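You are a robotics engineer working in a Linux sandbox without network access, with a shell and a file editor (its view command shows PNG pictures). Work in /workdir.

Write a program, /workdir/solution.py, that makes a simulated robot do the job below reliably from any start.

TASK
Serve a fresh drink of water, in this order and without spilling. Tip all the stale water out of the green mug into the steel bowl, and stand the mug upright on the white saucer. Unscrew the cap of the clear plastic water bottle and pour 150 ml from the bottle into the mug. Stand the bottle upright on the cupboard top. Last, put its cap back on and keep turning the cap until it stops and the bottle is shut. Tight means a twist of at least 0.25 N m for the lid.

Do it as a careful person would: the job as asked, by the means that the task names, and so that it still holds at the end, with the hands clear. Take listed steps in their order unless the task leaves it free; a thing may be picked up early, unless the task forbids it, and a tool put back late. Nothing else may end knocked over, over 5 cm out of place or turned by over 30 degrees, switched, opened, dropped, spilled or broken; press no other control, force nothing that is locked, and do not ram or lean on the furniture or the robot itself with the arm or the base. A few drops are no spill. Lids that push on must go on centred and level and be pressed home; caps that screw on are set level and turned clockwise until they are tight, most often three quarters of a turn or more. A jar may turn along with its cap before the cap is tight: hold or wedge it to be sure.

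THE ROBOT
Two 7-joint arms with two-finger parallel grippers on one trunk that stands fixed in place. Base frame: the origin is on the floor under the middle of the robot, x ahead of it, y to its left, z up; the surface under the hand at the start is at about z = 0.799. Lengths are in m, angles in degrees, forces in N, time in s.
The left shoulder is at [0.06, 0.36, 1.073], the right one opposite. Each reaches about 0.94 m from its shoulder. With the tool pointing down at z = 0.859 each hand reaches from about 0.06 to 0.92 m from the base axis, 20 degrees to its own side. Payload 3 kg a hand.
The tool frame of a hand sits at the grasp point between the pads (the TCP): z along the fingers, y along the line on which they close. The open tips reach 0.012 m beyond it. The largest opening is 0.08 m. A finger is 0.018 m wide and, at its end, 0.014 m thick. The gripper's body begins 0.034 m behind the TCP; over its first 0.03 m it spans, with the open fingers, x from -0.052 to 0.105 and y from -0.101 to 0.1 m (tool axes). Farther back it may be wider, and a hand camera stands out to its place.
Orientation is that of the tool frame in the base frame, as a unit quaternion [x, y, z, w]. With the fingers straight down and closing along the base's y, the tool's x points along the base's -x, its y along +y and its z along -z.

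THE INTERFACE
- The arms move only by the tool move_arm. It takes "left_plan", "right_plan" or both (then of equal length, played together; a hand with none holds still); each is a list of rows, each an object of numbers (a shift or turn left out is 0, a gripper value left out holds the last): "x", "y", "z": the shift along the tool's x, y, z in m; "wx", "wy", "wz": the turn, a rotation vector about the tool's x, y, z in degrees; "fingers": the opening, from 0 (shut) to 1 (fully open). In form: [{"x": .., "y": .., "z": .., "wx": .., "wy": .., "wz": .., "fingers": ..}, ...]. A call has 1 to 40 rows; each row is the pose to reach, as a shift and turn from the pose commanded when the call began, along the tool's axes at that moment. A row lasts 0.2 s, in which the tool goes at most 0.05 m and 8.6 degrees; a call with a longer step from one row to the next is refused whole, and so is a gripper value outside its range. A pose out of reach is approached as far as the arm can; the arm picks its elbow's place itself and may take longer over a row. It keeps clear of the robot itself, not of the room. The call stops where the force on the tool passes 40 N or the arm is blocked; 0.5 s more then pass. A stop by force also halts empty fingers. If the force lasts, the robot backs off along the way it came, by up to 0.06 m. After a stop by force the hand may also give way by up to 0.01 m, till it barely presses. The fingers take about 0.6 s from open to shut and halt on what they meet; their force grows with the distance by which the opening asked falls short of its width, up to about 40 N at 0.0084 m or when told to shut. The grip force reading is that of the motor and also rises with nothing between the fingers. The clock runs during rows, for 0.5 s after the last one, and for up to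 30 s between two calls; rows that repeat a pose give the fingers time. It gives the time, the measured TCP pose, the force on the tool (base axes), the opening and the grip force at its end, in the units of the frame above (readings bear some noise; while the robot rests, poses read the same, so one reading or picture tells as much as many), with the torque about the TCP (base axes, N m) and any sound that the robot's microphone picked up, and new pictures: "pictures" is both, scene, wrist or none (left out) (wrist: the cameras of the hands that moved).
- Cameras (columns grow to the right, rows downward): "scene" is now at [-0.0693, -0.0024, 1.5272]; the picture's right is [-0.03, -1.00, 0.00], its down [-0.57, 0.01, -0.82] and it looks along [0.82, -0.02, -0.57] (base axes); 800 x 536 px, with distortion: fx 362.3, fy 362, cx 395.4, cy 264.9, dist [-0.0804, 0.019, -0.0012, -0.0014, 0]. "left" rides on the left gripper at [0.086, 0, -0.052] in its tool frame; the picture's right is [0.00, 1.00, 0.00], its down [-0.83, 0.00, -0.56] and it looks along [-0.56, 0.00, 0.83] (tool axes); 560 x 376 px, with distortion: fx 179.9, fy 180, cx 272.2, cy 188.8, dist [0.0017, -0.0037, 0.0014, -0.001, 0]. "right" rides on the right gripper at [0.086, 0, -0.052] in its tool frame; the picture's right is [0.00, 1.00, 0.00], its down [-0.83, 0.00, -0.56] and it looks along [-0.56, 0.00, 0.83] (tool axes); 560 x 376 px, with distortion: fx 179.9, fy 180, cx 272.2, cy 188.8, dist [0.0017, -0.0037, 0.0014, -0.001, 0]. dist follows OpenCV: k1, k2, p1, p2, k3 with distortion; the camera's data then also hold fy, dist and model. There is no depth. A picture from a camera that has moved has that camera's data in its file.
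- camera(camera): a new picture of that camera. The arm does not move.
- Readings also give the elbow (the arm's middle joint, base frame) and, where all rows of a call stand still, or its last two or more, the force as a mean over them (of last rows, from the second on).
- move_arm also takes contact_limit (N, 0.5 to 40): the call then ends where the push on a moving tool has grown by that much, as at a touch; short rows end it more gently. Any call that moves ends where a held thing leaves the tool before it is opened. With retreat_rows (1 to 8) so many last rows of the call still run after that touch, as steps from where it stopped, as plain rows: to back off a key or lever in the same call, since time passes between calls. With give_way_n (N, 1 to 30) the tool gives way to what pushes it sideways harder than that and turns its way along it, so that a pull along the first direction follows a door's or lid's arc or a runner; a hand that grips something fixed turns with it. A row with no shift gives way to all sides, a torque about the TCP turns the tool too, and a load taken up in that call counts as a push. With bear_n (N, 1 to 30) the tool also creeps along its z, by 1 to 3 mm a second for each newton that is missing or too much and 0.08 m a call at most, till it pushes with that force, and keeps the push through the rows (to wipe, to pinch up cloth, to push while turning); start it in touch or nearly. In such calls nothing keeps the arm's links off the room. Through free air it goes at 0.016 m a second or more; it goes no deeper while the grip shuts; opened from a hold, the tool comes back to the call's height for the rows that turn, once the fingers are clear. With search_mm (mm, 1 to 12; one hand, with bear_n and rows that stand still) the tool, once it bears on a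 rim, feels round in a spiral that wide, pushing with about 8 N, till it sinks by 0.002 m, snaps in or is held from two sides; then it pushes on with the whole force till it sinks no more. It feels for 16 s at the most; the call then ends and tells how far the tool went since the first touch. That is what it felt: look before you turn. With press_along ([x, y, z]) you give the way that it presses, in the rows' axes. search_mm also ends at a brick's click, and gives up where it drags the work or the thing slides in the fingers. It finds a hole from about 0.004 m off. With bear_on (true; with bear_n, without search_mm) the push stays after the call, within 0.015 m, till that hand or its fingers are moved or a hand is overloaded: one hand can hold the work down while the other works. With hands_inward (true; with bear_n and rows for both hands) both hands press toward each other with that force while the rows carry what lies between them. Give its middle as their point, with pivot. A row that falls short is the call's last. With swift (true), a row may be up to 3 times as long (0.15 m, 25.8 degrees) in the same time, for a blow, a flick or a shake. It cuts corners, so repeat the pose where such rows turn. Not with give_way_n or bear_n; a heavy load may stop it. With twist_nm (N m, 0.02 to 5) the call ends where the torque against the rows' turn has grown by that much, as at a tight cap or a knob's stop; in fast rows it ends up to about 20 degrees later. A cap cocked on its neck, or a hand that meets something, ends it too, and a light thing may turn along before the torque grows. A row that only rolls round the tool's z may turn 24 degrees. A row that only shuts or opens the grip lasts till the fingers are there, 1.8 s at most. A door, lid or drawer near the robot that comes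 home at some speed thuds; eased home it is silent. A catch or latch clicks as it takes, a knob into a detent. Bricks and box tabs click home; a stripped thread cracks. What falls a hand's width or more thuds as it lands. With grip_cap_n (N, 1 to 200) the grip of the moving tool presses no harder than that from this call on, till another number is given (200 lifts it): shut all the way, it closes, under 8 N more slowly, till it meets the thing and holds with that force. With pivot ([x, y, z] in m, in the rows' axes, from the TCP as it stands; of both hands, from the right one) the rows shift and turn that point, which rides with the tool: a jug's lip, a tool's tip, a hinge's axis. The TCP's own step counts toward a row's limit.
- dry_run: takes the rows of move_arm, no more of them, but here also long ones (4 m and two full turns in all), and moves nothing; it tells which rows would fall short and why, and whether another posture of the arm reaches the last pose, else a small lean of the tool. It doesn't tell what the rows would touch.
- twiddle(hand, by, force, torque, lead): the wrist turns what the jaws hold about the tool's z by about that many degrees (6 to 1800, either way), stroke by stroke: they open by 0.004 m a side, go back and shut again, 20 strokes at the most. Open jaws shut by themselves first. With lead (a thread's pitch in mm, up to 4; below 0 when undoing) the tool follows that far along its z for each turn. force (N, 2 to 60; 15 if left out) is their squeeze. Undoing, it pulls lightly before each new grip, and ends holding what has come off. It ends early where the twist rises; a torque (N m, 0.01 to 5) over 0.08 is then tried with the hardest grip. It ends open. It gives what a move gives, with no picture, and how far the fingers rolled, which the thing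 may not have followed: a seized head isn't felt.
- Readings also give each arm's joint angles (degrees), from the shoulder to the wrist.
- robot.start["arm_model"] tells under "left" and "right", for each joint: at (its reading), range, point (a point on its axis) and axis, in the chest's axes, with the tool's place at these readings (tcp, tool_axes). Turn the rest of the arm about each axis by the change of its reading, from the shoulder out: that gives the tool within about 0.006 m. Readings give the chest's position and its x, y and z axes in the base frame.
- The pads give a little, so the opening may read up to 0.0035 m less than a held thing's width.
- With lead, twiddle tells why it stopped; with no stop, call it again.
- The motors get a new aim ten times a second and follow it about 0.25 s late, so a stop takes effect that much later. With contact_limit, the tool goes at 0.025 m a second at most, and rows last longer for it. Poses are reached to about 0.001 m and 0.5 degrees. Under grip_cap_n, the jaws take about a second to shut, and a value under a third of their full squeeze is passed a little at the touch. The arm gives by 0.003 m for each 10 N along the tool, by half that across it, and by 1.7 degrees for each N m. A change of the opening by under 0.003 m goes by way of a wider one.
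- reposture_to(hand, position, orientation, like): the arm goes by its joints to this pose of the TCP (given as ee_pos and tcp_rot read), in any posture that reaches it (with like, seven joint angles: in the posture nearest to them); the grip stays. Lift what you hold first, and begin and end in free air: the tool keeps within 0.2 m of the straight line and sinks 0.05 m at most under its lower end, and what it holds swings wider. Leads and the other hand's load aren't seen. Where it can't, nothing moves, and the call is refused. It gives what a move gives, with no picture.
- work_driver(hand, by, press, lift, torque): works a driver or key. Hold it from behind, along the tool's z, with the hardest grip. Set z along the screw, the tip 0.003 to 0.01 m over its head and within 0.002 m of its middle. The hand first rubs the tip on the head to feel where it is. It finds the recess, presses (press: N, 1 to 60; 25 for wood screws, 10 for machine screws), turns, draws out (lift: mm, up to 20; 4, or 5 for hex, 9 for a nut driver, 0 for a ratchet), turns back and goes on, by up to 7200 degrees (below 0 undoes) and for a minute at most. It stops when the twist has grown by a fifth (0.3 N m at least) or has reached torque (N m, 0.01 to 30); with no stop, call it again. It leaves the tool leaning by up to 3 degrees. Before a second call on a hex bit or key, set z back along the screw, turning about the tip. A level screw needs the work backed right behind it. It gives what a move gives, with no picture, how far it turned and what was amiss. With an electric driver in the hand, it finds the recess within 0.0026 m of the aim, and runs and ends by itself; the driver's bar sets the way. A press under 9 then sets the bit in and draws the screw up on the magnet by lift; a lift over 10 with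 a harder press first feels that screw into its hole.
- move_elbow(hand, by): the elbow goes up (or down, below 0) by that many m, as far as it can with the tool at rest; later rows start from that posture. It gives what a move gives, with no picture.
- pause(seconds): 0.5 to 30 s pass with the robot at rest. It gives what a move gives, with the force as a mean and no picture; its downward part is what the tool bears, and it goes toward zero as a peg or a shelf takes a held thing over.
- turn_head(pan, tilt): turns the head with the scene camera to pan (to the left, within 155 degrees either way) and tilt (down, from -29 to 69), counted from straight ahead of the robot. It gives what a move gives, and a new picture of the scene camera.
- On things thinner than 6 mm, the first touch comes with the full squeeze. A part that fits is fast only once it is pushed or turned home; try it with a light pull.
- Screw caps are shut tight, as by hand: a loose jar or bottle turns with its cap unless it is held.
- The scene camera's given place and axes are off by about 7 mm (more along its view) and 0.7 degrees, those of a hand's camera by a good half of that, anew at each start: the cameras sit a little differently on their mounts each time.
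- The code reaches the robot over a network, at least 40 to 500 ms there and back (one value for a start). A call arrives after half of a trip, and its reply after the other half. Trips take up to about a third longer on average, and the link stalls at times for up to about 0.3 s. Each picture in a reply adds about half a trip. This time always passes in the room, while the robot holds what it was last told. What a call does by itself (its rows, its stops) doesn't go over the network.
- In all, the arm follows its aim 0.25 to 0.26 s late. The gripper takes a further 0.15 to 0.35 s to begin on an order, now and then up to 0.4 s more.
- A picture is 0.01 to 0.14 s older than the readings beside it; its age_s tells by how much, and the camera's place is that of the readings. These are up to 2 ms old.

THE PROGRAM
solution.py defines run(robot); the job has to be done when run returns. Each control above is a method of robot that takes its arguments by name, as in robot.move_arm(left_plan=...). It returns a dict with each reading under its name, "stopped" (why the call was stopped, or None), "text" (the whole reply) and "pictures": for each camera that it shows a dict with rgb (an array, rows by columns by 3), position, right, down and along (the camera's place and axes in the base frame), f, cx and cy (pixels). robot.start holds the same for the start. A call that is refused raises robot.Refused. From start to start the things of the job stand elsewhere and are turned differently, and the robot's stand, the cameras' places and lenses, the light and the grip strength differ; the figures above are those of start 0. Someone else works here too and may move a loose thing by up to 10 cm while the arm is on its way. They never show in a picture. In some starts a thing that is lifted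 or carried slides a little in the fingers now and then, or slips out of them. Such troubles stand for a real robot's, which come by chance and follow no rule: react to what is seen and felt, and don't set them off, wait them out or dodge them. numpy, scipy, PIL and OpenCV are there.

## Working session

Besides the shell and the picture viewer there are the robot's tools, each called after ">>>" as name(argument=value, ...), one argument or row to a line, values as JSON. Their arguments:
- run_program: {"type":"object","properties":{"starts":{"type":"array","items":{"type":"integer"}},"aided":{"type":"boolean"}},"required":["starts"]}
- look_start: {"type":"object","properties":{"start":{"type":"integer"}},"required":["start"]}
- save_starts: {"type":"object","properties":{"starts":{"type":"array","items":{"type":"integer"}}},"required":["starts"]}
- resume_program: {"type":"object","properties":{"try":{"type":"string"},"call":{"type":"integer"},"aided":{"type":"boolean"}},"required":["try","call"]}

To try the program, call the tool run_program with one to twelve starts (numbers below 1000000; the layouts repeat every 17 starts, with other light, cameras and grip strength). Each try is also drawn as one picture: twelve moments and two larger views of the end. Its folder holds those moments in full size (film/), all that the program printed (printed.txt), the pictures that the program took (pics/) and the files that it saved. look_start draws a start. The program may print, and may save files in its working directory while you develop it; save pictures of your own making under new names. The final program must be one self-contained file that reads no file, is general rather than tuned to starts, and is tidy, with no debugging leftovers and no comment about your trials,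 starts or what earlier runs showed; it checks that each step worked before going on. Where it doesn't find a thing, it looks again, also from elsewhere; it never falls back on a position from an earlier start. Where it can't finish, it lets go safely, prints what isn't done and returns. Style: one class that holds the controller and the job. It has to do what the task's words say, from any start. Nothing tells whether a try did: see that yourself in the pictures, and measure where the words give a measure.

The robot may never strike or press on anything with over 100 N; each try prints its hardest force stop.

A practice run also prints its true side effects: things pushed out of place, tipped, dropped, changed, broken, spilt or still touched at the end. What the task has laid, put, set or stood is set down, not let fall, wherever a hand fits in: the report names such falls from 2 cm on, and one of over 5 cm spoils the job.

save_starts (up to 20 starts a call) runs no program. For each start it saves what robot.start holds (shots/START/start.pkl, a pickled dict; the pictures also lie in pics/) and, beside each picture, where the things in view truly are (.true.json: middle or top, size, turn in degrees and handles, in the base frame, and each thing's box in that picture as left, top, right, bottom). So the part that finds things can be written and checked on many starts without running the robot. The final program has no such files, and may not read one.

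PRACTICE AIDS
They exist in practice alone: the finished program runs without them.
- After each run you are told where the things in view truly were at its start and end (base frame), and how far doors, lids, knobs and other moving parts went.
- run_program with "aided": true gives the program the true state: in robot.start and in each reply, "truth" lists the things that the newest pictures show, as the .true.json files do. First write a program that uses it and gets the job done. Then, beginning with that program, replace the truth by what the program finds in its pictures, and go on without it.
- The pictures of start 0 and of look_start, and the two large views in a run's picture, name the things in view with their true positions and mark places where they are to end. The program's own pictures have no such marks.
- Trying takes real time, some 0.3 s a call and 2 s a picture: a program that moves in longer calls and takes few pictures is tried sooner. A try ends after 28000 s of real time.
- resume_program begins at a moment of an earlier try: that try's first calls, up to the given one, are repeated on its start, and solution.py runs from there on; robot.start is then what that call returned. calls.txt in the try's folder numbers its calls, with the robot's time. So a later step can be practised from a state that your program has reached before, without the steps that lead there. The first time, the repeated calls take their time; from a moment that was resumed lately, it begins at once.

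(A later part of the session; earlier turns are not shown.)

```bash
cd /workdir/dev; cat sight1.py
```

```text
    # ----------------------------------------------------------------- sight

    def snap(self, camera, loads=True):
        """A new view: the camera's true place, and maps of what each pixel looks like."""
        picture = self.call('camera', camera=camera)['pictures'][camera]
        rgb = picture['rgb'].astype(np.float32) + 2
        view = SimpleNamespace(camera=camera, lens=picture, position=np.array(picture['position']),
                               axes=np.array([picture['right'], picture['down'], picture['along']]),
                               clear=np.full(rgb.shape[:2], np.inf, np.float32))
        if camera not in self.mounts:
            self.mounts[camera] = self.mount_error(view) if camera in OTHER else np.zeros(3)
        view.position += self.mounts[camera] @ view.axes
        view.clear = self.free_sight(view, loads)
        if camera not in self.woods:
            top = (0.8, 0.03, TABLE) + lattice((0.15, 0.28, 0), 0.01)[:, :, 0]
            self.woods[camera] = np.nanmedian(self.sample(view, rgb, top), (0, 1))
        red, light, blue = np.moveaxis(rgb / self.woods[camera] * np.float32([1.17, 1, 0.8]), -1, 0)
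        red, blue = np.log(red / light), np.log(blue / light)
        tint = (-red - 0.6 * blue) * ramp(red, 0.15, 0.03)
        green = ramp(tint, 0.1, 0.45)
        plain = ramp(red - blue, 0.3, 0.1) * (1 - green)
        view.maps = dict(green=green, plain=plain, mug=green - plain, ink=ramp(tint, 0.05, 0.25),
                         red=ramp(red + blue, 0.5, 0.8),
                         dark=ramp(light, 0.65, 0.35) * plain, wood=ramp(np.hypot(red - 0.16, blue + 0.24), 0.2, 0.1),
                         yellow=ramp(np.minimum(red, 0) - blue, 0.15, 0.7))
        return view

    def free_sight(self, view, loads):
        """How far the camera sees at every fourth pixel before the robot, or a load, is in the way."""
        centres, radii = (np.concatenate(parts) for parts in zip(*(self.body(hand, loads) for hand in OTHER)))
        centres = (centres - view.position) @ view.axes.T
        lens = view.lens
        rows, columns = np.mgrid[:lens['rgb'].shape[0]:4, :lens['rgb'].shape[1]:4]
        rays = np.dstack([(columns - lens['cx']) / lens['f'], (rows - lens['cy']) / lens['fy'], np.ones(rows.shape)])
        rays /= np.linalg.norm(rays, axis=-1, keepdims=True)
        along, tangents = rays @ centres.T, (centres ** 2).sum(1) - radii ** 2
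        hit = (along > 0) & (along ** 2 > tangents) & (tangents > 0)
        return (np.where(hit, along, np.inf).min(-1) * rays[..., 2]).astype(np.float32)

    @staticmethod
    def sample(view, image, points):
        """The image's values at a table of points in the room; NaN where they are out of sight."""
        x, y, z = np.moveaxis(((points - view.position) @ view.axes.T).astype(np.float32), -1, 0)
        z = np.maximum(z, 0.001)
        x, y, lens = x / z, y / z, view.lens
        k1, k2, p1, p2 = map(float, lens['dist'][:4])
        square = np.minimum(x * x + y * y, 4)
        radial = 1 + square * (k1 + square * k2)
        columns = float(lens['cx']) + float(lens['f']) * (x * radial + 2 * p1 * x * y + p2 * (square + 2 * x * x))
        rows = float(lens['cy']) + float(lens['fy']) * (y * radial + 2 * p2 * x * y + p1 * (square + 2 * y * y))
        values = cv2.remap(image, columns, rows, cv2.INTER_LINEAR)
        values[cv2.remap(view.clear, columns / 4, rows / 4, cv2.INTER_NEAREST) < z] = np.nan
        return values

    def mount_error(self, view):
        """How far a hand's camera sits from its given place, by where it sees the open pads."""
        def rate(offsets, step):
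            shades = []
            for way in (max(step, 0.0007), -max(step, 0.0007)):
                across = points + way * inward
                seen = np.c_[np.vstack([across, across * (-1, 1)]), np.full(2 * len(across), PAD_DEPTH)]
                shades.append(self.sample(view, shade, view.position + (seen - offsets[:, None]) @ view.axes))
            return np.sqrt(np.maximum(shades[0] - shades[1], 0)).mean(1)

        edges = np.roll(PAD, -1, 0) - PAD
        points = np.vstack([PAD + share * edges for share in np.linspace(0.15, 0.85, 6)])
        inward = np.tile(edges[:, ::-1] * (-1, 1) / np.linalg.norm(edges, axis=1)[:, None], (6, 1))
        shade = -np.log(view.lens['rgb'].mean(2, dtype=np.float32) + 10)
        return climb(rate, np.zeros(3), (0.015,) * 3, 0.0015)

    @staticmethod
    def outline(mark, gap):
        """A material, and pairs of points round an upright axis: one on that material, one just off it.

        A row holds the pair's angle from the side that faces the camera (degrees, plus a
        share of the angle to the silhouette), then the radius and height of either point.
        """
        ring = range(0, 360, 10)
        if mark in RIMS:
            material, radius, height = RIMS[mark]
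            return material, [(angle, 0, radius - gap, height, radius + gap, height) for angle in ring]
        if mark == 'mug':
            rim = [(angle, 0, 0.0383 + gap, 0.0955, 0.0383 - gap, 0.0955) for angle in ring]
            sides = [(0, side, 0.039 - gap, height, 0.039 + gap, height)
                     for side in (-1, 1) for height in np.linspace(0.015, 0.085, 9)]
            foot = [(0, share, 0.038 - gap, 0.002 + gap, 0.038 + gap, 0.002 - gap) for share in np.linspace(-0.7, 0.7, 10)]
            return 'mug', rim + sides + foot
        if mark in ('label', 'label top'):
            edges = [(0.111, 1), (0.111, -1)] + [(0.063, -1)] * (mark == 'label')
            return 'ink', [(0, share, 0.0315, height, 0.0315, height + way * (gap + 0.002))
                           for share in np.linspace(-0.8, 0.8, 13) for height, way in edges]
        if mark == 'neck':
            return 'yellow', [(angle, 0, 0.0145, 0.197, 0.0145 + way * (gap + 0.002), 0.197)
                              for angle in ring for way in (-1, 1)]
        inner, outer = 0.0155 - gap, 0.0155 + gap
        top = [(180, share, inner, 0.2155 - gap / 2, outer, 0.2155 + gap / 2) for share in np.linspace(-0.9, 0.9, 9)]
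        sides = [(0, side, inner, height, outer, height) for side in (-1, 1) for height in (0.204, 0.208, 0.212)]
        skirt = [(0, share, inner, 0.205, outer, 0.194 - gap) for share in np.linspace(-0.6, 0.6, 5)]
        return 'yellow', top + sides + skirt

    def mark(self, view, name):
        """The part of a thing by which this view finds it."""
        if name != 'bottle':
            return name
        return 'label' if view.position[2] < TABLE + 0.22 else 'neck' if self.cap == 'off' else 'cap'

    def contrasts(self, view, mark, feet, step):
        """For each foot point, the contrast along the outline of a thing that stands there."""
        rays = view.position - feet
        pixel = np.linalg.norm(rays.mean(0) - (0, 0, 0.1)) / view.lens['f']
        material, rows = self.outline(mark, max(step, 1.5 * pixel))
        rows, image = np.array(rows), view.maps[material]
        if mark in THIN:
            image = maximum_filter(image, 1 + 2 * min(int(0.5 * step / pixel + 0.3), 5))
        distances = np.maximum(np.hypot(rays[:, :1], rays[:, 1:2]), 0.001)
        silhouettes = np.degrees(np.arccos(np.minimum(rows[:, 2::2].mean(1) / distances, 1)))
        ways = toward(bearing(rays)[:, None] + rows[:, 0] + rows[:, 1] * silhouettes)
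        on, off = (self.sample(view, image, feet[:, None] + np.dstack([ways * radius[:, None], height + 0 * distances]))
                   for radius, height in (rows[:, 2:4].T, rows[:, 4:].T))
        return on - off

    def fits(self, view, mark, feet, step):
        contrasts = self.contrasts(view, mark, feet, step)
        return np.nansum(contrasts, 1) / np.maximum(np.isfinite(contrasts).sum(1), contrasts.shape[1] / 2)

    def in_sight(self, view, name):
        """Whether the view, from above, shows the place where the thing was last."""
        shown = np.isfinite(self.contrasts(view, self.mark(view, name), self.foot(name)[None], 0))
        return shown.mean() > 0.6 and view.position[2] > TABLE + 0.22

    def foot(self, name):
        return self.places[name][:3] + (0, 0, TABLE)

    def refine(self, view, mark, foot, reach):
        """The foot point within reach at which the mark fits best; None if it fits nowhere."""
        foot = climb(lambda feet, step: self.fits(view, mark, feet, step), foot, reach, 0.001 if mark in THIN else 0.002)
        return foot if self.fits(view, mark, foot[None], 0.001)[0] > LEAST_FIT[mark] else None

    @staticmethod
    def blur(view, point):
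        """By how much this view may misplace what it sees at a point."""
        return 0.012 if view.camera == 'scene' else 0.007 * np.linalg.norm(point - view.position)

    def sightings(self, name, views, centre, reach):
        """Where the views together put the thing: each view that sees it there, with its own foot point."""
        feet = centre + lattice((*reach, 0), 0.005)[:, :, 0]
        votes = 0.15 * np.exp(-np.linalg.norm(feet - centre, axis=-1) / 0.03)
        for view in views:
            fits = self.fits(view, self.mark(view, name), feet.reshape(-1, 3), 0.005).reshape(votes.shape)
            cells = 1 + 2 * round(self.blur(view, centre) / 0.005)
            votes += 0.1 * fits + maximum_filter(np.maximum(fits, 0), cells)
        foot = feet.reshape(-1, 3)[votes.argmax()]
        seen = [(view, self.refine(view, self.mark(view, name), foot,
                                   (0.006 + 2 * self.blur(view, foot)) * np.array([1, 1, 0]))) for view in views]
        return [(view, foot) for view, foot in seen if foot is not None]

    def fuse(self, name, seen):
        """The x and y that suit all sightings, and their covariance."""
        sureness, total = np.zeros((2, 2)), np.zeros(2)
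        for view, foot in seen:
            point = foot + (0, 0, np.mean(self.outline(self.mark(view, name), 0)[1], 0)[3])
            ray = (point - view.position) / np.linalg.norm(point - view.position)
            weight = (np.eye(2) - 0.95 * np.outer(ray[:2], ray[:2])) / self.blur(view, point) ** 2
            sureness, total = sureness + weight, total + weight @ foot[:2]
        return np.linalg.solve(sureness, total), np.linalg.inv(sureness)

    def heading(self, name, seen):
        """Where the thing's handle points; the way it last did if that cannot be seen."""
        material, radii, heights = HANDLES[name]
        _, radius, height = max(SHAPES[name], key=lambda part: part[1] * part[2])
        headings = np.arange(-180, 180, 3.0)
        handles = np.dstack([toward(headings)[:, None] * np.array(radii)[:, None], np.tile(heights, (120, 1))])
        votes = np.cos(np.radians(headings - self.places[name][3])) * (name in self.doubts)
        for view, foot in seen:
            rays = foot + handles - view.position
            rays /= np.linalg.norm(rays, axis=-1, keepdims=True)
            lines = handles + np.arange(-0.24, 0.24, 0.008)[:, None, None, None] * rays
            on_body = (np.linalg.norm(lines[..., :2], axis=-1) < radius + 0.005) \
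                & (np.abs(lines[..., 2] - height / 2) < height / 2 + 0.006)
            shown = self.sample(view, view.maps[material], foot + handles) - 0.1
            votes = votes + np.nansum(shown * ~on_body.any(0), 1)
        return headings[gaussian_filter1d(votes, 1.5, mode='wrap').argmax()]

    def look(self, cameras, wanted=None):
        """Bring the places of the loose things up to date; whether the wanted one was seen.

        What is missing or seems moved is looked for with all cameras, and counts as moved if two agree.
        """
        def in_place():
            return seen and np.linalg.norm(self.fuse(name, seen)[0] - self.places[name][:2]) < 0.02

        views, found = [self.snap(camera) for camera in cameras], False
        for name in LOOSE:
            if self.carried(name) or not (name == wanted or any(self.in_sight(view, name) for view in views)):
                continue
            seen = self.sightings(name, views, self.foot(name), (0.12, 0.12))
            if not in_place():
                views += [self.snap(camera) for camera in CAMERAS if all(view.camera != camera for view in views)]
                seen = self.sightings(name, views, self.foot(name), (0.12, 0.12))
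            if in_place() or len(seen) > 1:
                self.update(name, seen)
                found |= name == wanted
        return found

    def update(self, name, seen):
        """Take over a sighting if it is as good as the last, or shows that the thing has moved."""
        spot, doubt = self.fuse(name, seen)
        place, before = self.places[name], self.doubts.get(name, np.eye(2))
        change = spot - place[:2]
        if np.trace(doubt) < 1.3 * np.trace(before) or change @ np.linalg.solve(doubt + before, change) > 12:
            heading = self.heading(name, seen) if name in HANDLES else place[3]
            self.places[name], self.doubts[name] = np.r_[spot, place[2], heading], doubt

    def seat(self, hand, guess, reach):
        """Where that hand's camera sees its load, counted from where the hold has it; or None."""
        hold, view = self.holds[hand], self.snap(hand, loads=False)
        inward = hold.grip @ np.linalg.inv(self.pose(hand))
        view.position, view.axes = inward[:3, :3] @ view.position + inward[:3, 3], view.axes @ inward[:3, :3].T
        return self.refine(view, 'mug' if hold.name == 'mug' else 'label top', guess, reach)

    def bottle_top(self):
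        """The held bottle's x and y by the right hand's view of its cap or neck; or None."""
        view = self.snap('right', loads=False)
        foot = self.refine(view, self.mark(view, 'bottle'), self.foot('bottle'), (0.008, 0.008, 0))
        return None if foot is None else foot[:2]

    def find_fixtures(self, views):
        """Find the cupboard top's edges, with the wall behind it, and the box that stands there."""
        points = (0.8, -0.1, TABLE) + lattice((0.36, 0.5, 0), 0.004)[:, :, 0]
        wood = np.hstack([self.sample(view, view.maps['wood'], points) for view in views if view.camera in OTHER])
        slope = gaussian_filter1d(np.nansum(wood, 1) / np.maximum(np.isfinite(wood).sum(1), 1), 1.5, order=1)
        near, far = points[slope.argmax(), 0, 0], points[slope.argmin(), 0, 0]
        if far - near < 0.3:
            raise RuntimeError('the cupboard top is not to be seen')
        self.front = near + 0.026
        self.fixtures = [((near + far) / 2, 0, (far - near) / 2 - 0.008, 0.8, 0, TABLE),
                         (far + 0.51, 0, 0.5, 2, 0, 3), (0, 0, 0, 0, 0.15, 1.6)]
        wrapped = np.array([self.sample(view, view.maps['red'] + view.maps['yellow'], points + (0, 0, 0.09))
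                            for view in views])
        box = (wrapped > 0.4).any(0) & ~(wrapped < 0.4).any(0)
        for rows, columns in find_objects(label(binary_opening(binary_closing(box, iterations=3), iterations=6))[0]):
            corners = points[rows, columns, :2].reshape(-1, 2)[[0, -1]]
            self.fixtures += [(*corners.mean(0), *(corners[1] - corners[0]) / 2, 0, TABLE + 0.1),
                              (*corners.mean(0), 0, 0, 0.045, TABLE + 0.125)]

    def is_bare(self, spots, name):
        """Which spots have nothing unknown lying where that thing would stand."""
        disc = SHAPES[name][0][1] * np.c_[RING, np.zeros(10)]
        points = np.c_[spots, np.full(len(spots), TABLE)][:, None] + np.vstack([disc, disc / 2])
        wood = [self.sample(view, view.maps['wood'], points) for view in self.overview.views]
        known = self.gap(points[:, :, None], 0.03, self.overview.blocks[1:]) < 0
        return ((np.array(wood) > 0.3).any(0) | known).mean(1) > 0.75

    def survey(self):
        """Find everything on the cupboard top; each survey looks from other places than the last."""
        *lookout, self.aside = next(self.lookouts)
        for hand in OTHER:
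            self.watch(hand, lookout)
        views, self.doubts = [self.snap(camera) for camera in CAMERAS], {}
        for name in SHAPES:
            if name == 'bottle' and self.cap == 'off':
                continue
            seen = self.sightings(name, views, np.array([0.8, 0.08, TABLE]), (0.28, 0.45))
            if len(seen) < 2:
                raise RuntimeError(f'the {name} is not to be seen')
            self.places[name] = np.zeros(4)
            self.update(name, seen)
        self.places['mug'][2] = WELL * self.mug_is_on_saucer()
        self.find_fixtures(views)
        self.overview = SimpleNamespace(views=views, blocks=self.blocks())
```

```bash
cd /workdir/dev; export OMP_NUM_THREADS=1; python3 build.py sight1.py aid.py; python3 -c "import ast;ast.parse(open('/workdir/solution.py').read())"; cat fake.py sight0.py all.sh lg.sh
```

```text
import sys,pickle,time,math,numpy as np
from build import build
from lay import layout
from scipy.spatial.transform import Rotation
G={}; exec(compile(build('sight0.py'),'job','exec'),G); globals().update({k:v for k,v in G.items() if not k.startswith('__')})
np.set_printoptions(precision=3,suppress=True,linewidth=200)
RAD=dict(mug=.04,bottle=.033,bowl=.082,saucer=.076)
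class Fake:
    class Refused(Exception): pass
    def __init__(s,k,mode,verbose=True):
        s.rng=np.random.default_rng(k); s.start=pickle.load(open(f'/workdir/shots/{k%17}/start.pkl','rb')); s.L=L=layout(k%17); s.v=verbose
        s.obj={n:frame((*L[n],0,L['yaw'] if n=='mug' else 0)) for n in LOOSE}
        s.q={h:np.radians([s.start[h+'_joint angles']]) for h in OTHER}; s.w={h:0.08 for h in OTHER}; s.held={h:None for h in OTHER}
        s.t=0; s.out=0; s.cap='tight'; s.minmargin=99; s.ev=[]; s.maxlift={}; s.mover=None; s.slides=0
        if 'r' in mode: s.shuffle()
        if 'm' in mode: s.mover=s.rng.choice(['mug','bottle','bottle','mug','saucer','bowl'])
        if 's' in mode: s.slides=2
    def fits(s,n,P):
        x,y=s.L['cup']; p=P[:2,3]
        def discs(n,P): return [(P[:2,3],RAD[n])]+([(P[:2,3]+.06*P[:2,0],.017)] if n=='mug' else [])
        if not(x-.21+RAD[n]*.75<p[0]<x+.21-RAD[n]*.75): return False
        oth=[d for m in LOOSE if m!=n for d in discs(m,s.obj[m])]+[(np.array([x+.04,y+.448]),.105),(np.array([x+.04,y+.338]),.025),(np.array([x+.13,y-.06]),.03)]
        return all(np.linalg.norm(a-b)>r+q+.02 for a,r in discs(n,P) for b,q in oth) and all(np.linalg.norm(np.maximum(abs(a-(x-.08,y-.17))-.07,0))>r+.008 for a,r in discs(n,P))
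    def shuffle(s):
        x,y=s.L['cup']; R=dict(mug=((.03,.2),(.1,.36)),bottle=((.025,.1),(.25,.52)),bowl=((.24,.36),(.07,.2)),saucer=((.06,.14),(-.02,.12)))
        for _ in range(3):
            for n in LOOSE:
                for _ in range(50):
                    P=frame((x-.21+s.rng.uniform(*R[n][0]),y+s.rng.uniform(*R[n][1]),0,s.rng.uniform(-180,180)))
                    if s.fits(n,P): s.obj[n]=P; break
    def pose(s,h): return s.W.forward(h,s.q[h])[0][0]
    def reply(s,stopped=None,**kw):
        r=dict(t=s.t,stopped=stopped,text='',pictures={},**kw)
        for h in OTHER:
            P=s.pose(h); r[h+'_ee_pos']=list(P[:3,3]); r[h+'_tcp_rot']=list(Rotation.from_matrix(P[:3,:3]).as_quat()); r[h+'_joint angles']=list(np.degrees(s.q[h][0])); r[h+'_gripper_width']=s.w[h]
            r[h+'_mean force']=[0,0,-(4.1-s.out*.00981)+s.rng.normal(0,.16/kw.get('T',1)**.5) if s.held[h] else 0]
        return r
    def pause(s,seconds): s.t+=seconds; return s.reply(T=seconds)
    def twiddle(s,hand,by,**kw):
        s.t+=20; P=s.pose(hand)
        if by<0:
            for _ in range(80):
                if s.q[hand][0,6]<np.radians(-190): break
                P=P@turn('z',-5); s.q[hand],ok=s.W.solve(hand,P,s.q[hand],20)
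            s.q[hand],ok=s.W.solve(hand,shift(z=0.008)@P,s.q[hand],20); s.cap='off'; return s.reply('it has come off')
        s.w[hand]=0.0475; s.cap='tight'; return s.reply('the twist at the wrist rose to the torque asked for')
    def reposture_to(s,hand,position,orientation,like):
        q0=s.q[hand]; s.q[hand]=np.radians([like]); s.t+=3.4
        Q=q0+np.linspace(0,1,20)[:,None]*(s.q[hand]-q0); T=s.W.forward(hand,Q)[0]
        g=min(s.W.clearance(T,s.W.hold(DOWNWARD)).min(),s.W.gap(*s.W.arm_spheres(hand,Q),s.W.blocks()).min())
        if s.v: print('   repo',hand,np.array(position),np.round(like),'gap %.3f'%g,'zmin %.3f'%T[:,2,3].min())
        if g<0.02: s.ev.append('repo gap %.3f'%g)
        return s.reply()
    def move_arm(s,left_plan=None,right_plan=None,contact_limit=None,**kw):
        h='left' if left_plan else 'right'; plan=left_plan or right_plan; P0=s.pose(h); s.t+=0.7; assert 1<=len(plan)<=40
        prev=P0
        for row in plan:
            D=shift(*(row.get(k,0) for k in 'xyz')); D[:3,:3]=Rotation.from_rotvec([row.get('w'+k,0) for k in 'xyz'],degrees=True).as_matrix(); P=P0@D
            d=np.linalg.inv(prev)@P; prev=P
            assert np.linalg.norm(d[:3,3])<=0.05 and (np.degrees(Rotation.from_matrix(d[:3,:3]).magnitude())<=8.6 or set(row)=={'wz'})
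            s.q[h],ok=s.W.solve(h,P,s.q[h],30); s.t+=0.2
            a=s.W.arms[h]; m=np.degrees(np.minimum(s.q[h]-a.low,a.high-s.q[h])); 
            if m.min()<s.minmargin: s.minmargin=m.min(); s.mj=(h,int(m.argmin())+1,round(s.t))
            if not ok[0]: s.ev.append('short %s t%.0f %s %s'%(h,s.t,P[:3,3],np.degrees(s.q[h][0]).round())); break
            if s.mover and np.linalg.norm(P[:3,3]-s.obj[s.mover][:3,3]-(0,0,.1))<0.22:
                for _ in range(30):
                    Q=shift(*s.rng.uniform(.04,.1)*toward(s.rng.uniform(0,360)))@s.obj[s.mover]
                    if s.fits(s.mover,Q): s.obj[s.mover]=Q; s.ev.append('moved %s %s'%(s.mover,Q[:2,3])); break
                s.mover=None
            if 'fingers' in row:
                f=row['fingers']*0.08
                if f>0.001:
                    s.w[h]=f
                    if s.held[h]:
                        o=s.obj[s.held[h][0]]; lvl=0.006*(np.linalg.norm(o[:2,3]-s.obj['saucer'][:2,3])<.03)
                        if o[2,3]-TABLE>lvl+0.004: s.ev.append('DROP')
                        s.obj[s.held[h][0]]=frame(np.r_[o[:2,3],lvl,bearing(o[:3,0])]); s.held[h]=None
                else:
                    s.w[h]=0
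                    for n in ('mug','bottle'):
                        o=s.obj[n]; r=P[:3,3]-o[:3,3]; rr=np.hypot(*r[:2])
                        if n=='bottle' and rr<0.01 and r[2]>0.2: s.w[h]=0.0305
                        elif rr<0.045 and r[2]<0.13: s.w[h]=0.06 if n=='bottle' else 0.078 if rr<0.015 else 0.006; s.held[h]=(n,np.linalg.inv(P)@o)
                    if s.v: print('   grip',h,s.w[h],P[:3,3],np.degrees(s.q[h][0]).round())
            if s.held[h]:
                n,rel=s.held[h]; o=s.obj[n]=P@rel; tilt=np.degrees(np.arccos(np.clip(o[2,2],-1,1)))
                if s.slides and tilt<1 and o[2,3]>TABLE+.024 and s.rng.random()<0.04:
                    s.slides-=1; z=s.rng.uniform(.005,.024); s.held[h]=(n,rel@shift(z=-z)); s.obj[n]=o@shift(z=-z); s.ev.append('slide %s %.0f'%(n,z*1000))
                if tilt<1: s.maxlift[n]=max(s.maxlift.get(n,0),round(float(o[2,3]-TABLE),2))
                if n=='bottle': s.out=max(s.out,(tilt-77.2)*19)
                lvl=TABLE+(0.006 if np.linalg.norm(o[:2,3]-s.obj['saucer'][:2,3])<0.03 else 0)
                if contact_limit and o[2,3]<lvl and P[2,3]<P0[2,3]:
                    s.q[h],ok=s.W.solve(h,shift(z=lvl-o[2,3])@P,s.q[h],30); s.obj[n]=s.pose(h)@rel; 
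                    if s.v: print('   down',n,s.obj[n][:3,3],'%.0f'%bearing(o[:3,0]),np.degrees(s.q[h][0]).round())
                    return s.reply('touch')
            if h=='right' and s.cap=='off' and contact_limit==4 and P[2,3]<1.023: return s.reply('touch')
            if h=='right' and s.cap=='loose' and contact_limit==8: return s.reply('touch')
        if 'twist_nm' in kw: s.cap='loose'
        return s.reply()
def go(k,mode):
    v='v' in mode; f=Fake(k,mode,v); W=Waiter(f); f.W=W; t=time.time()
    if v: print({n:(o[:2,3],round(bearing(o[:3,0]))) for n,o in f.obj.items()},f.L['cup'])
    G['print']=lambda *a: (v and print(*a),f.ev.append(' '.join(map(str,a))[8:]))
    W.do_job()
    ok=f.cap=='tight' and abs(f.out-147)<10 and np.linalg.norm(f.obj['mug'][:2,3]-f.obj['saucer'][:2,3])<.015 and not any(f.held.values())
    ev=[e for i,e in enumerate(f.ev) if e not in f.ev[:i]]
    print(k,'ok' if ok else 'FAIL','cpu %.0f sim %.0f ml %.0f margin %.0f'%(time.time()-t,f.t,f.out,f.minmargin),list(f.maxlift.values()),len(f.ev),ev[:5],flush=True)
    return f,W
if __name__=='__main__':
    for k in map(int,sys.argv[2:]): go(k,sys.argv[1])
    # stand-in for the fake robot
    def seen(self, n, sigma):
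        F = self.robot; o = F.obj[n]
        self.places[n] = np.r_[o[:2, 3] + F.rng.normal(0, sigma, 2), o[2, 3] - TABLE, bearing(o[:3, 0]) + F.rng.normal(0, 2) if n == 'mug' else self.places.get(n, np.zeros(4))[3]]
    def look(self, cameras, wanted=None):
        for n in LOOSE:
            if self.carried(n): continue
            d = min(np.linalg.norm(self.pose(c)[:3, 3] - self.robot.obj[n][:3, 3]) for c in cameras)
            if n == wanted and d < 0.16 or np.linalg.norm(self.places[n][:2] - self.robot.obj[n][:2, 3]) > 0.012: self.seen(n, 0.005 * d)
        return True
    def seat(self, hand, guess, reach):
        o = self.robot.obj[self.holds[hand].name]
        return (self.holds[hand].grip @ np.linalg.inv(self.pose(hand)) @ o)[:3, 3]
    def bottle_top(self):
        return self.robot.obj['bottle'][:2, 3].copy()
    def is_bare(self, spots, name):
        return np.ones(len(spots), bool)
    def survey(self):
        *lookout, self.aside = next(self.lookouts)
        for hand in OTHER: self.watch(hand, lookout)
        for n in LOOSE: self.seen(n, 0.002)
        x, y = self.robot.L['cup']; self.front = x - 0.21
        self.places['kettle'] = np.array([x + 0.04, y + 0.448, 0, -90])
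        self.fixtures = [(x - 0.01, 0, 0.215, 0.8, 0, TABLE), (x + 0.727, 0, 0.5, 2, 0, 3), (0, 0, 0, 0, 0.15, 1.6),
                         (x - 0.08, y - 0.176, 0.068, 0.076, 0, 0.9), (x - 0.08, y - 0.176, 0, 0, 0.045, 0.925)]
        self.overview = True
# all.sh mode from to
export OMP_NUM_THREADS=1
(python3 fake.py $1 $(seq $2 2 $3) > /tmp/a.txt 2>&1 & python3 fake.py $1 $(seq $(($2+1)) 2 $3) > /tmp/b.txt 2>&1; wait; cat /tmp/a.txt /tmp/b.txt)
# lg.sh run from to : compact log
awk -v a=$2 -v b=$3 '/^ *[0-9]+ w/{n=$1} n>=a&&n<=b' /workdir/runs/$1/log.txt | sed -e 's/<module>\///; s/  */ /g; s/, {})//; s/, /,/g' | cut -c1-${4:-170}
```

>>> run_program(
  starts=[34,35,36,37,38,39],
  aided=true,
)

```text
start 34: the program ran to its end; ended at 538 s after 157 calls; force stops 0; side effects: none; picture: runs/009_start34/film.png
truly, at the start (base frame, m): mug middle [0.637, 0.049, 0.847], turned -147.0 degrees; steel bowl middle [0.895, 0.079, 0.835], turned 164.0 degrees; saucer middle [0.691, -0.108, 0.81], turned -90.0 degrees; water bottle middle [0.645, 0.173, 0.906], turned 3.0 degrees; cupboard top top [0.791, -0.1, 0.8], turned -90.0 degrees; lid middle [0.645, 0.173, 1.01], turned 3.0 degrees; kettle lid middle [0.832, 0.344, 1.015], turned to -0.0 degrees (shut 0.0, open 82.0); box lid middle [0.711, -0.27, 0.897], turned -90.0 degrees; kettle switch middle [0.735, 0.292, 0.838], turned to 0.0 degrees (shut 0.0, open 14.0); kettle middle [0.831, 0.316, 0.914], turned -90.0 degrees
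truly, at the end (base frame, m): mug middle [0.703, -0.117, 0.854], turned -44.0 degrees; steel bowl middle [0.895, 0.079, 0.835], turned 164.0 degrees; saucer middle [0.691, -0.108, 0.81], turned -90.0 degrees; water bottle middle [0.646, 0.063, 0.906], turned -4.0 degrees; cupboard top top [0.791, -0.1, 0.8], turned -90.0 degrees; kettle lid middle [0.832, 0.344, 1.015], turned to -0.0 degrees (shut 0.0, open 82.0); box lid middle [0.711, -0.27, 0.897], turned -90.0 degrees; surface cleaner bottle trigger middle [0.911, -0.564, 1.025], turned to -0.0 degrees (shut 0.0, open 20.0); kettle middle [0.831, 0.316, 0.914], turned -90.0 degrees; gift box middle [0.711, -0.27, 0.848], turned -90.0 degrees; kettle base plug middle [1.008, 0.44, 0.94], turned -90.0 degrees; kettle switch middle [0.735, 0.292, 0.838], turned to 0.0 degrees (shut 0.0, open 14.0); tongs middle [0.844, -0.295, 0.815], turned -90.0 degrees; kettle base middle [0.831, 0.348, 0.811], turned -90.0 degrees; sponge middle [0.911, -0.43, 0.816]; dial middle [0.921, -0.16, 0.848], turned to 0.0 degrees (shut 0.0, open 355.0)
truly, parts that move: kettle lid turns from 0 (shut) to 82 (open) degrees: -0 at the start, -0 to -0 on the way, -0 at the end; kettle switch turns from 0 (shut) to 14 (open) degrees: 0 at the start, 0 to 0 on the way, 0 at the end; dial turns from 0 (shut) to 355 (open) degrees: 0 at the start, 0 to 0 on the way, 0 at the end; surface cleaner bottle trigger turns from 0 (shut) to 20 (open) degrees: -0 at the start, -0 to -0 on the way, -0 at the end; left cupboard door turns from 0 (shut) to 108 (open) degrees: 0 at the start, 0 to 0 on the way, 0 at the end

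start 35: the program ran to its end; ended at 465 s after 156 calls; force stops 0; side effects: none; picture: runs/009_start35/film.png
truly, at the start (base frame, m): mug middle [0.626, 0.003, 0.847], turned -112.0 degrees; steel bowl middle [0.915, -0.042, 0.835], turned -34.0 degrees; saucer middle [0.691, -0.158, 0.81], turned -90.0 degrees; water bottle middle [0.626, 0.26, 0.906], turned -2.0 degrees; cupboard top top [0.791, -0.15, 0.8], turned -90.0 degrees; lid middle [0.626, 0.26, 1.01], turned -2.0 degrees; box lid middle [0.711, -0.32, 0.897], turned -90.0 degrees; gift box middle [0.711, -0.32, 0.848], turned -90.0 degrees; kettle lid middle [0.832, 0.295, 1.015], turned to -0.0 degrees (shut 0.0, open 82.0); kettle switch middle [0.734, 0.242, 0.838], turned to 0.0 degrees (shut 0.0, open 14.0)
truly, at the end (base frame, m): mug middle [0.706, -0.169, 0.854], turned -43.0 degrees; steel bowl middle [0.915, -0.042, 0.835], turned -34.0 degrees; saucer middle [0.691, -0.158, 0.81], turned -90.0 degrees; water bottle middle [0.645, 0.065, 0.906], turned -27.0 degrees; cupboard top top [0.791, -0.15, 0.8], turned -90.0 degrees; kettle lid middle [0.832, 0.295, 1.015], turned to -0.0 degrees (shut 0.0, open 82.0); box lid middle [0.711, -0.32, 0.897], turned -90.0 degrees; gift box middle [0.711, -0.32, 0.848], turned -90.0 degrees; surface cleaner bottle trigger middle [0.911, -0.613, 1.025], turned to -0.0 degrees (shut 0.0, open 20.0); kettle middle [0.831, 0.267, 0.914], turned -90.0 degrees; kettle base plug middle [1.008, 0.39, 0.94], turned -90.0 degrees; tongs middle [0.845, -0.345, 0.815], turned -90.0 degrees; kettle switch middle [0.734, 0.242, 0.838], turned to 0.0 degrees (shut 0.0, open 14.0); dial middle [0.921, -0.21, 0.848], turned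 to 0.0 degrees (shut 0.0, open 355.0); kettle base middle [0.831, 0.298, 0.811], turned -90.0 degrees; lid middle [0.645, 0.065, 1.01], turned 32.0 degrees
truly, parts that move: kettle lid turns from 0 (shut) to 82 (open) degrees: -0 at the start, -0 to -0 on the way, -0 at the end; kettle switch turns from 0 (shut) to 14 (open) degrees: 0 at the start, 0 to 0 on the way, 0 at the end; dial turns from 0 (shut) to 355 (open) degrees: 0 at the start, 0 to 0 on the way, 0 at the end; left cupboard door turns from 0 (shut) to 108 (open) degrees: 0 at the start, 0 to 0 on the way, 0 at the end; surface cleaner bottle trigger turns from 0 (shut) to 20 (open) degrees: -0 at the start, -0 to -0 on the way, -0 at the end

start 36: the program ran to its end; ended at 540 s after 157 calls; force stops 0; side effects: none; picture: runs/009_start36/film.png
truly, at the start (base frame, m): mug middle [0.77, 0.07, 0.847], turned -103.0 degrees; steel bowl middle [0.937, 0.034, 0.835], turned 175.0 degrees; saucer middle [0.668, -0.136, 0.81], turned -98.0 degrees; water bottle middle [0.674, 0.252, 0.906], turned -145.0 degrees; cupboard top top [0.791, -0.15, 0.8], turned -90.0 degrees; lid middle [0.674, 0.252, 1.01], turned -145.0 degrees; kettle lid middle [0.832, 0.295, 1.015], turned to -0.0 degrees (shut 0.0, open 82.0); kettle switch middle [0.734, 0.242, 0.838], turned to 0.0 degrees (shut 0.0, open 14.0); kettle middle [0.831, 0.267, 0.914], turned -90.0 degrees; box lid middle [0.711, -0.32, 0.897], turned -90.0 degrees; gift box middle [0.711, -0.32, 0.848], turned -90.0 degrees; kettle base middle [0.831, 0.298, 0.811], turned -90.0 degrees
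truly, at the end (base frame, m): mug middle [0.684, -0.144, 0.854], turned -37.0 degrees; steel bowl middle [0.937, 0.034, 0.835], turned 175.0 degrees; saucer middle [0.668, -0.136, 0.81], turned -98.0 degrees; water bottle middle [0.645, 0.063, 0.906], turned -164.0 degrees; cupboard top top [0.791, -0.15, 0.8], turned -90.0 degrees; kettle lid middle [0.832, 0.295, 1.015], turned to -0.0 degrees (shut 0.0, open 82.0); box lid middle [0.711, -0.32, 0.897], turned -90.0 degrees; gift box middle [0.711, -0.32, 0.848], turned -90.0 degrees; surface cleaner bottle trigger middle [0.911, -0.613, 1.025], turned to -0.0 degrees (shut 0.0, open 20.0); kettle middle [0.831, 0.267, 0.914], turned -90.0 degrees; kettle base plug middle [1.008, 0.39, 0.94], turned -90.0 degrees; tongs middle [0.845, -0.345, 0.815], turned -90.0 degrees; kettle switch middle [0.734, 0.242, 0.838], turned to 0.0 degrees (shut 0.0, open 14.0); dial middle [0.921, -0.21, 0.848], turned to 0.0 degrees (shut 0.0, open 355.0); kettle base middle [0.831, 0.298, 0.811], turned -90.0 degrees; lid middle [0.645, 0.063, 1.01], turned -53.0 degrees
truly, parts that move: kettle lid turns from 0 (shut) to 82 (open) degrees: -0 at the start, -0 to -0 on the way, -0 at the end; kettle switch turns from 0 (shut) to 14 (open) degrees: 0 at the start, 0 to 0 on the way, 0 at the end; dial turns from 0 (shut) to 355 (open) degrees: 0 at the start, 0 to 0 on the way, 0 at the end; left cupboard door turns from 0 (shut) to 108 (open) degrees: 0 at the start, 0 to 0 on the way, 0 at the end; surface cleaner bottle trigger turns from 0 (shut) to 20 (open) degrees: -0 at the start, -0 to -0 on the way, -0 at the end

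start 37: the program ran to its end; ended at 489 s after 135 calls; force stops 0; side effects: none; picture: runs/009_start37/film.png
truly, at the start (base frame, m): mug middle [0.653, 0.141, 0.847], turned -50.0 degrees; steel bowl middle [0.903, 0.006, 0.835], turned -64.0 degrees; saucer middle [0.691, -0.158, 0.81], turned -90.0 degrees; water bottle middle [0.668, 0.357, 0.906], turned 172.0 degrees; cupboard top top [0.791, -0.15, 0.8], turned -90.0 degrees; lid middle [0.668, 0.357, 1.01], turned 172.0 degrees; kettle lid middle [0.832, 0.295, 1.015], turned to -0.0 degrees (shut 0.0, open 82.0); box lid middle [0.711, -0.32, 0.897], turned -90.0 degrees; kettle switch middle [0.734, 0.242, 0.838], turned to 0.0 degrees (shut 0.0, open 14.0); kettle middle [0.831, 0.267, 0.914], turned -90.0 degrees; gift box middle [0.711, -0.32, 0.848], turned -90.0 degrees
truly, at the end (base frame, m): mug middle [0.698, -0.175, 0.854], turned -72.0 degrees; steel bowl middle [0.903, 0.006, 0.835], turned -64.0 degrees; saucer middle [0.691, -0.158, 0.81], turned -90.0 degrees; water bottle middle [0.598, 0.118, 0.906], turned 150.0 degrees; cupboard top top [0.791, -0.15, 0.8], turned -90.0 degrees; kettle lid middle [0.832, 0.295, 1.015], turned to -0.0 degrees (shut 0.0, open 82.0); box lid middle [0.711, -0.32, 0.897], turned -90.0 degrees; gift box middle [0.711, -0.32, 0.848], turned -90.0 degrees; surface cleaner bottle trigger middle [0.911, -0.613, 1.025], turned to -0.0 degrees (shut 0.0, open 20.0); kettle middle [0.831, 0.267, 0.914], turned -90.0 degrees; kettle base plug middle [1.008, 0.39, 0.94], turned -90.0 degrees; tongs middle [0.845, -0.345, 0.815], turned -90.0 degrees; lid middle [0.598, 0.118, 1.01], turned -126.0 degrees; kettle switch middle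 [0.734, 0.242, 0.838], turned to 0.0 degrees (shut 0.0, open 14.0); dial middle [0.921, -0.21, 0.848], turned to 0.0 degrees (shut 0.0, open 355.0); kettle base middle [0.831, 0.298, 0.811], turned -90.0 degrees
truly, parts that move: kettle lid turns from 0 (shut) to 82 (open) degrees: -0 at the start, -0 to -0 on the way, -0 at the end; kettle switch turns from 0 (shut) to 14 (open) degrees: 0 at the start, 0 to 0 on the way, 0 at the end; dial turns from 0 (shut) to 355 (open) degrees: 0 at the start, 0 to 0 on the way, 0 at the end; left cupboard door turns from 0 (shut) to 108 (open) degrees: 0 at the start, 0 to 0 on the way, 0 at the end; surface cleaner bottle trigger turns from 0 (shut) to 20 (open) degrees: -0 at the start, -0 to -0 on the way, -0 at the end

start 38: the program ran to its end; ended at 513 s after 157 calls; force stops 0; side effects: none; picture: runs/009_start38/film.png
truly, at the start (base frame, m): mug middle [0.692, -0.017, 0.847], turned 166.0 degrees; steel bowl middle [0.876, -0.078, 0.835], turned -85.0 degrees; saucer middle [0.691, -0.158, 0.81], turned -90.0 degrees; water bottle middle [0.659, 0.187, 0.906], turned -72.0 degrees; cupboard top top [0.791, -0.15, 0.8], turned -90.0 degrees; lid middle [0.659, 0.187, 1.01], turned -73.0 degrees; box lid middle [0.711, -0.32, 0.897], turned -90.0 degrees; kettle lid middle [0.832, 0.295, 1.015], turned to -0.0 degrees (shut 0.0, open 82.0); gift box middle [0.711, -0.32, 0.848], turned -90.0 degrees; kettle switch middle [0.734, 0.242, 0.838], turned to 0.0 degrees (shut 0.0, open 14.0); kettle middle [0.831, 0.267, 0.914], turned -90.0 degrees
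truly, at the end (base frame, m): mug middle [0.708, -0.156, 0.854], turned 8.0 degrees; steel bowl middle [0.876, -0.078, 0.835], turned -85.0 degrees; saucer middle [0.691, -0.158, 0.81], turned -90.0 degrees; water bottle middle [0.648, 0.063, 0.906], turned -83.0 degrees; cupboard top top [0.791, -0.15, 0.8], turned -90.0 degrees; kettle lid middle [0.832, 0.295, 1.015], turned to -0.0 degrees (shut 0.0, open 82.0); lid middle [0.648, 0.063, 1.01], turned 25.0 degrees; box lid middle [0.711, -0.32, 0.897], turned -90.0 degrees; kettle middle [0.831, 0.267, 0.914], turned -90.0 degrees; kettle switch middle [0.734, 0.242, 0.838], turned to 0.0 degrees (shut 0.0, open 14.0); gift box middle [0.711, -0.32, 0.848], turned -90.0 degrees; dial middle [0.921, -0.21, 0.848], turned to 0.0 degrees (shut 0.0, open 355.0); tongs middle [0.845, -0.345, 0.815], turned -90.0 degrees; kettle base middle [0.831, 0.298, 0.811], turned -90.0 degrees; kettle base plug middle [1.008, 0.39, 0.94], turned -90.0 degrees; kitchen timer middle [0.921, -0.21, 0.817], turned -90.0 degrees
truly, parts that move: kettle lid turns from 0 (shut) to 82 (open) degrees: -0 at the start, -0 to -0 on the way, -0 at the end; kettle switch turns from 0 (shut) to 14 (open) degrees: 0 at the start, 0 to 0 on the way, 0 at the end; dial turns from 0 (shut) to 355 (open) degrees: 0 at the start, 0 to 0 on the way, 0 at the end; left cupboard door turns from 0 (shut) to 108 (open) degrees: 0 at the start, 0 to 0 on the way, 0 at the end; surface cleaner bottle trigger turns from 0 (shut) to 20 (open) degrees: -0 at the start, -0 to -0 on the way, -0 at the end
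Trouble: reposture_to was refused: it found no way there; nothing moved

start 39: the program ran to its end; ended at 548 s after 182 calls; force stops 0; side effects: none; picture: runs/009_start39/film.png
truly, at the start (base frame, m): mug middle [0.702, 0.0, 0.847], turned 180.0 degrees; steel bowl middle [0.934, 0.052, 0.835], turned -4.0 degrees; saucer middle [0.691, -0.158, 0.81], turned -90.0 degrees; water bottle middle [0.657, 0.119, 0.906], turned 54.0 degrees; cupboard top top [0.791, -0.15, 0.8], turned -90.0 degrees; lid middle [0.657, 0.119, 1.01], turned 54.0 degrees; kettle lid middle [0.832, 0.295, 1.015], turned to -0.0 degrees (shut 0.0, open 82.0); box lid middle [0.711, -0.32, 0.897], turned -90.0 degrees; gift box middle [0.711, -0.32, 0.848], turned -90.0 degrees; kettle middle [0.831, 0.267, 0.914], turned -90.0 degrees; kettle switch middle [0.734, 0.242, 0.838], turned to 0.0 degrees (shut 0.0, open 14.0)
truly, at the end (base frame, m): mug middle [0.706, -0.154, 0.854], turned 4.0 degrees; steel bowl middle [0.934, 0.052, 0.835], turned -4.0 degrees; saucer middle [0.691, -0.158, 0.81], turned -90.0 degrees; water bottle middle [0.646, 0.074, 0.906], turned 54.0 degrees; cupboard top top [0.791, -0.15, 0.8], turned -90.0 degrees; lid middle [0.646, 0.074, 1.01], turned 159.0 degrees; kettle lid middle [0.832, 0.295, 1.015], turned to -0.0 degrees (shut 0.0, open 82.0); box lid middle [0.711, -0.32, 0.897], turned -90.0 degrees; kettle middle [0.831, 0.267, 0.914], turned -90.0 degrees; kettle switch middle [0.734, 0.242, 0.838], turned to 0.0 degrees (shut 0.0, open 14.0); gift box middle [0.711, -0.32, 0.848], turned -90.0 degrees; dial middle [0.921, -0.21, 0.848], turned to 0.0 degrees (shut 0.0, open 355.0); tongs middle [0.845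, -0.345, 0.815], turned -90.0 degrees; kettle base middle [0.831, 0.298, 0.811], turned -90.0 degrees; kettle base plug middle [1.008, 0.39, 0.94], turned -90.0 degrees; kitchen timer middle [0.921, -0.21, 0.817], turned -90.0 degrees
truly, parts that move: kettle lid turns from 0 (shut) to 82 (open) degrees: -0 at the start, -0 to -0 on the way, -0 at the end; kettle switch turns from 0 (shut) to 14 (open) degrees: 0 at the start, 0 to 0 on the way, 0 at the end; dial turns from 0 (shut) to 355 (open) degrees: 0 at the start, 0 to 0 on the way, 0 at the end; surface cleaner bottle trigger turns from 0 (shut) to 20 (open) degrees: -0 at the start, -0 to -0 on the way, -0 at the end; left cupboard door turns from 0 (shut) to 108 (open) degrees: 0 at the start, 0 to 0 on the way, 0 at the end
Trouble: the mug has slid too far in the fingers
```

```bash
cd /workdir/runs; for s in 34 35 36 37 38 39; do echo == $s; grep -E "^ +(mug|water bottle|steel bowl|lid) " 009_start$s/log.txt | grep -o "^ *[a-z ]* .*" | awk '{k=$1; last[k]=$0} END{for(k in last) print last[k]}' | sed 's/  */ /g' | cut -c1-200; done; ls 009_start34 | head -30
```

```text
== 34
 water bottle ([0.646, 0.063, 0.906], -4.0, 0, {})
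 lid ([0.646, 0.063, 1.01], 104.0, 0, {})
 steel bowl ([0.895, 0.079, 0.835], 164.0, 0, {})
 mug ([0.703, -0.117, 0.854], -44.0, 0, {})
== 35
 water bottle ([0.645, 0.065, 0.906], -27.0, 0, {})
 lid ([0.645, 0.065, 1.01], 32.0, 0, {})
 steel bowl ([0.915, -0.042, 0.835], -34.0, 0, {})
 mug ([0.706, -0.169, 0.854], -43.0, 0, {})
== 36
 water bottle ([0.645, 0.063, 0.906], -164.0, 0, {})
 lid ([0.645, 0.063, 1.01], -53.0, 0, {})
 steel bowl ([0.937, 0.034, 0.835], 175.0, 0, {})
 mug ([0.684, -0.144, 0.854], -37.0, 0, {})
== 37
 water bottle ([0.598, 0.118, 0.906], 150.0, 0, {})
 lid ([0.598, 0.118, 1.01], -126.0, 0, {})
 steel bowl ([0.903, 0.006, 0.835], -64.0, 0, {})
 mug ([0.698, -0.175, 0.854], -72.0, 0, {})
== 38
 water bottle ([0.648, 0.063, 0.906], -83.0, 0, {})
 lid ([0.648, 0.063, 1.01], 25.0, 0, {})
 steel bowl ([0.876, -0.078, 0.835], -85.0, 0, {})
 mug ([0.708, -0.156, 0.854], 8.0, 0, {})
== 39
 water bottle ([0.646, 0.074, 0.906], 54.0, 0, {})
 lid ([0.646, 0.074, 1.01], 159.0, 0, {})
 steel bowl ([0.934, 0.052, 0.835], -4.0, 0, {})
 mug ([0.706, -0.154, 0.854], 4.0, 0, {})
calls.txt
film
film.png
log.txt
p003_left.pkl
p004_right.pkl
p005_scene.pkl
p007_right.pkl
p009_right.pkl
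p011_right.pkl
p015_right.pkl
p017_right.pkl
p024_right.pkl
p027_right.pkl
p029_right.pkl
p031_right.pkl
p034_right.pkl
p036_right.pkl
p038_right.pkl
p041_left.pkl
p043_left.pkl
p044_right.pkl
p051_left.pkl
p052_right.pkl
p058_left.pkl
p059_right.pkl
p063_left.pkl
p065_left.pkl
p067_left.pkl
p071_left.pkl
```

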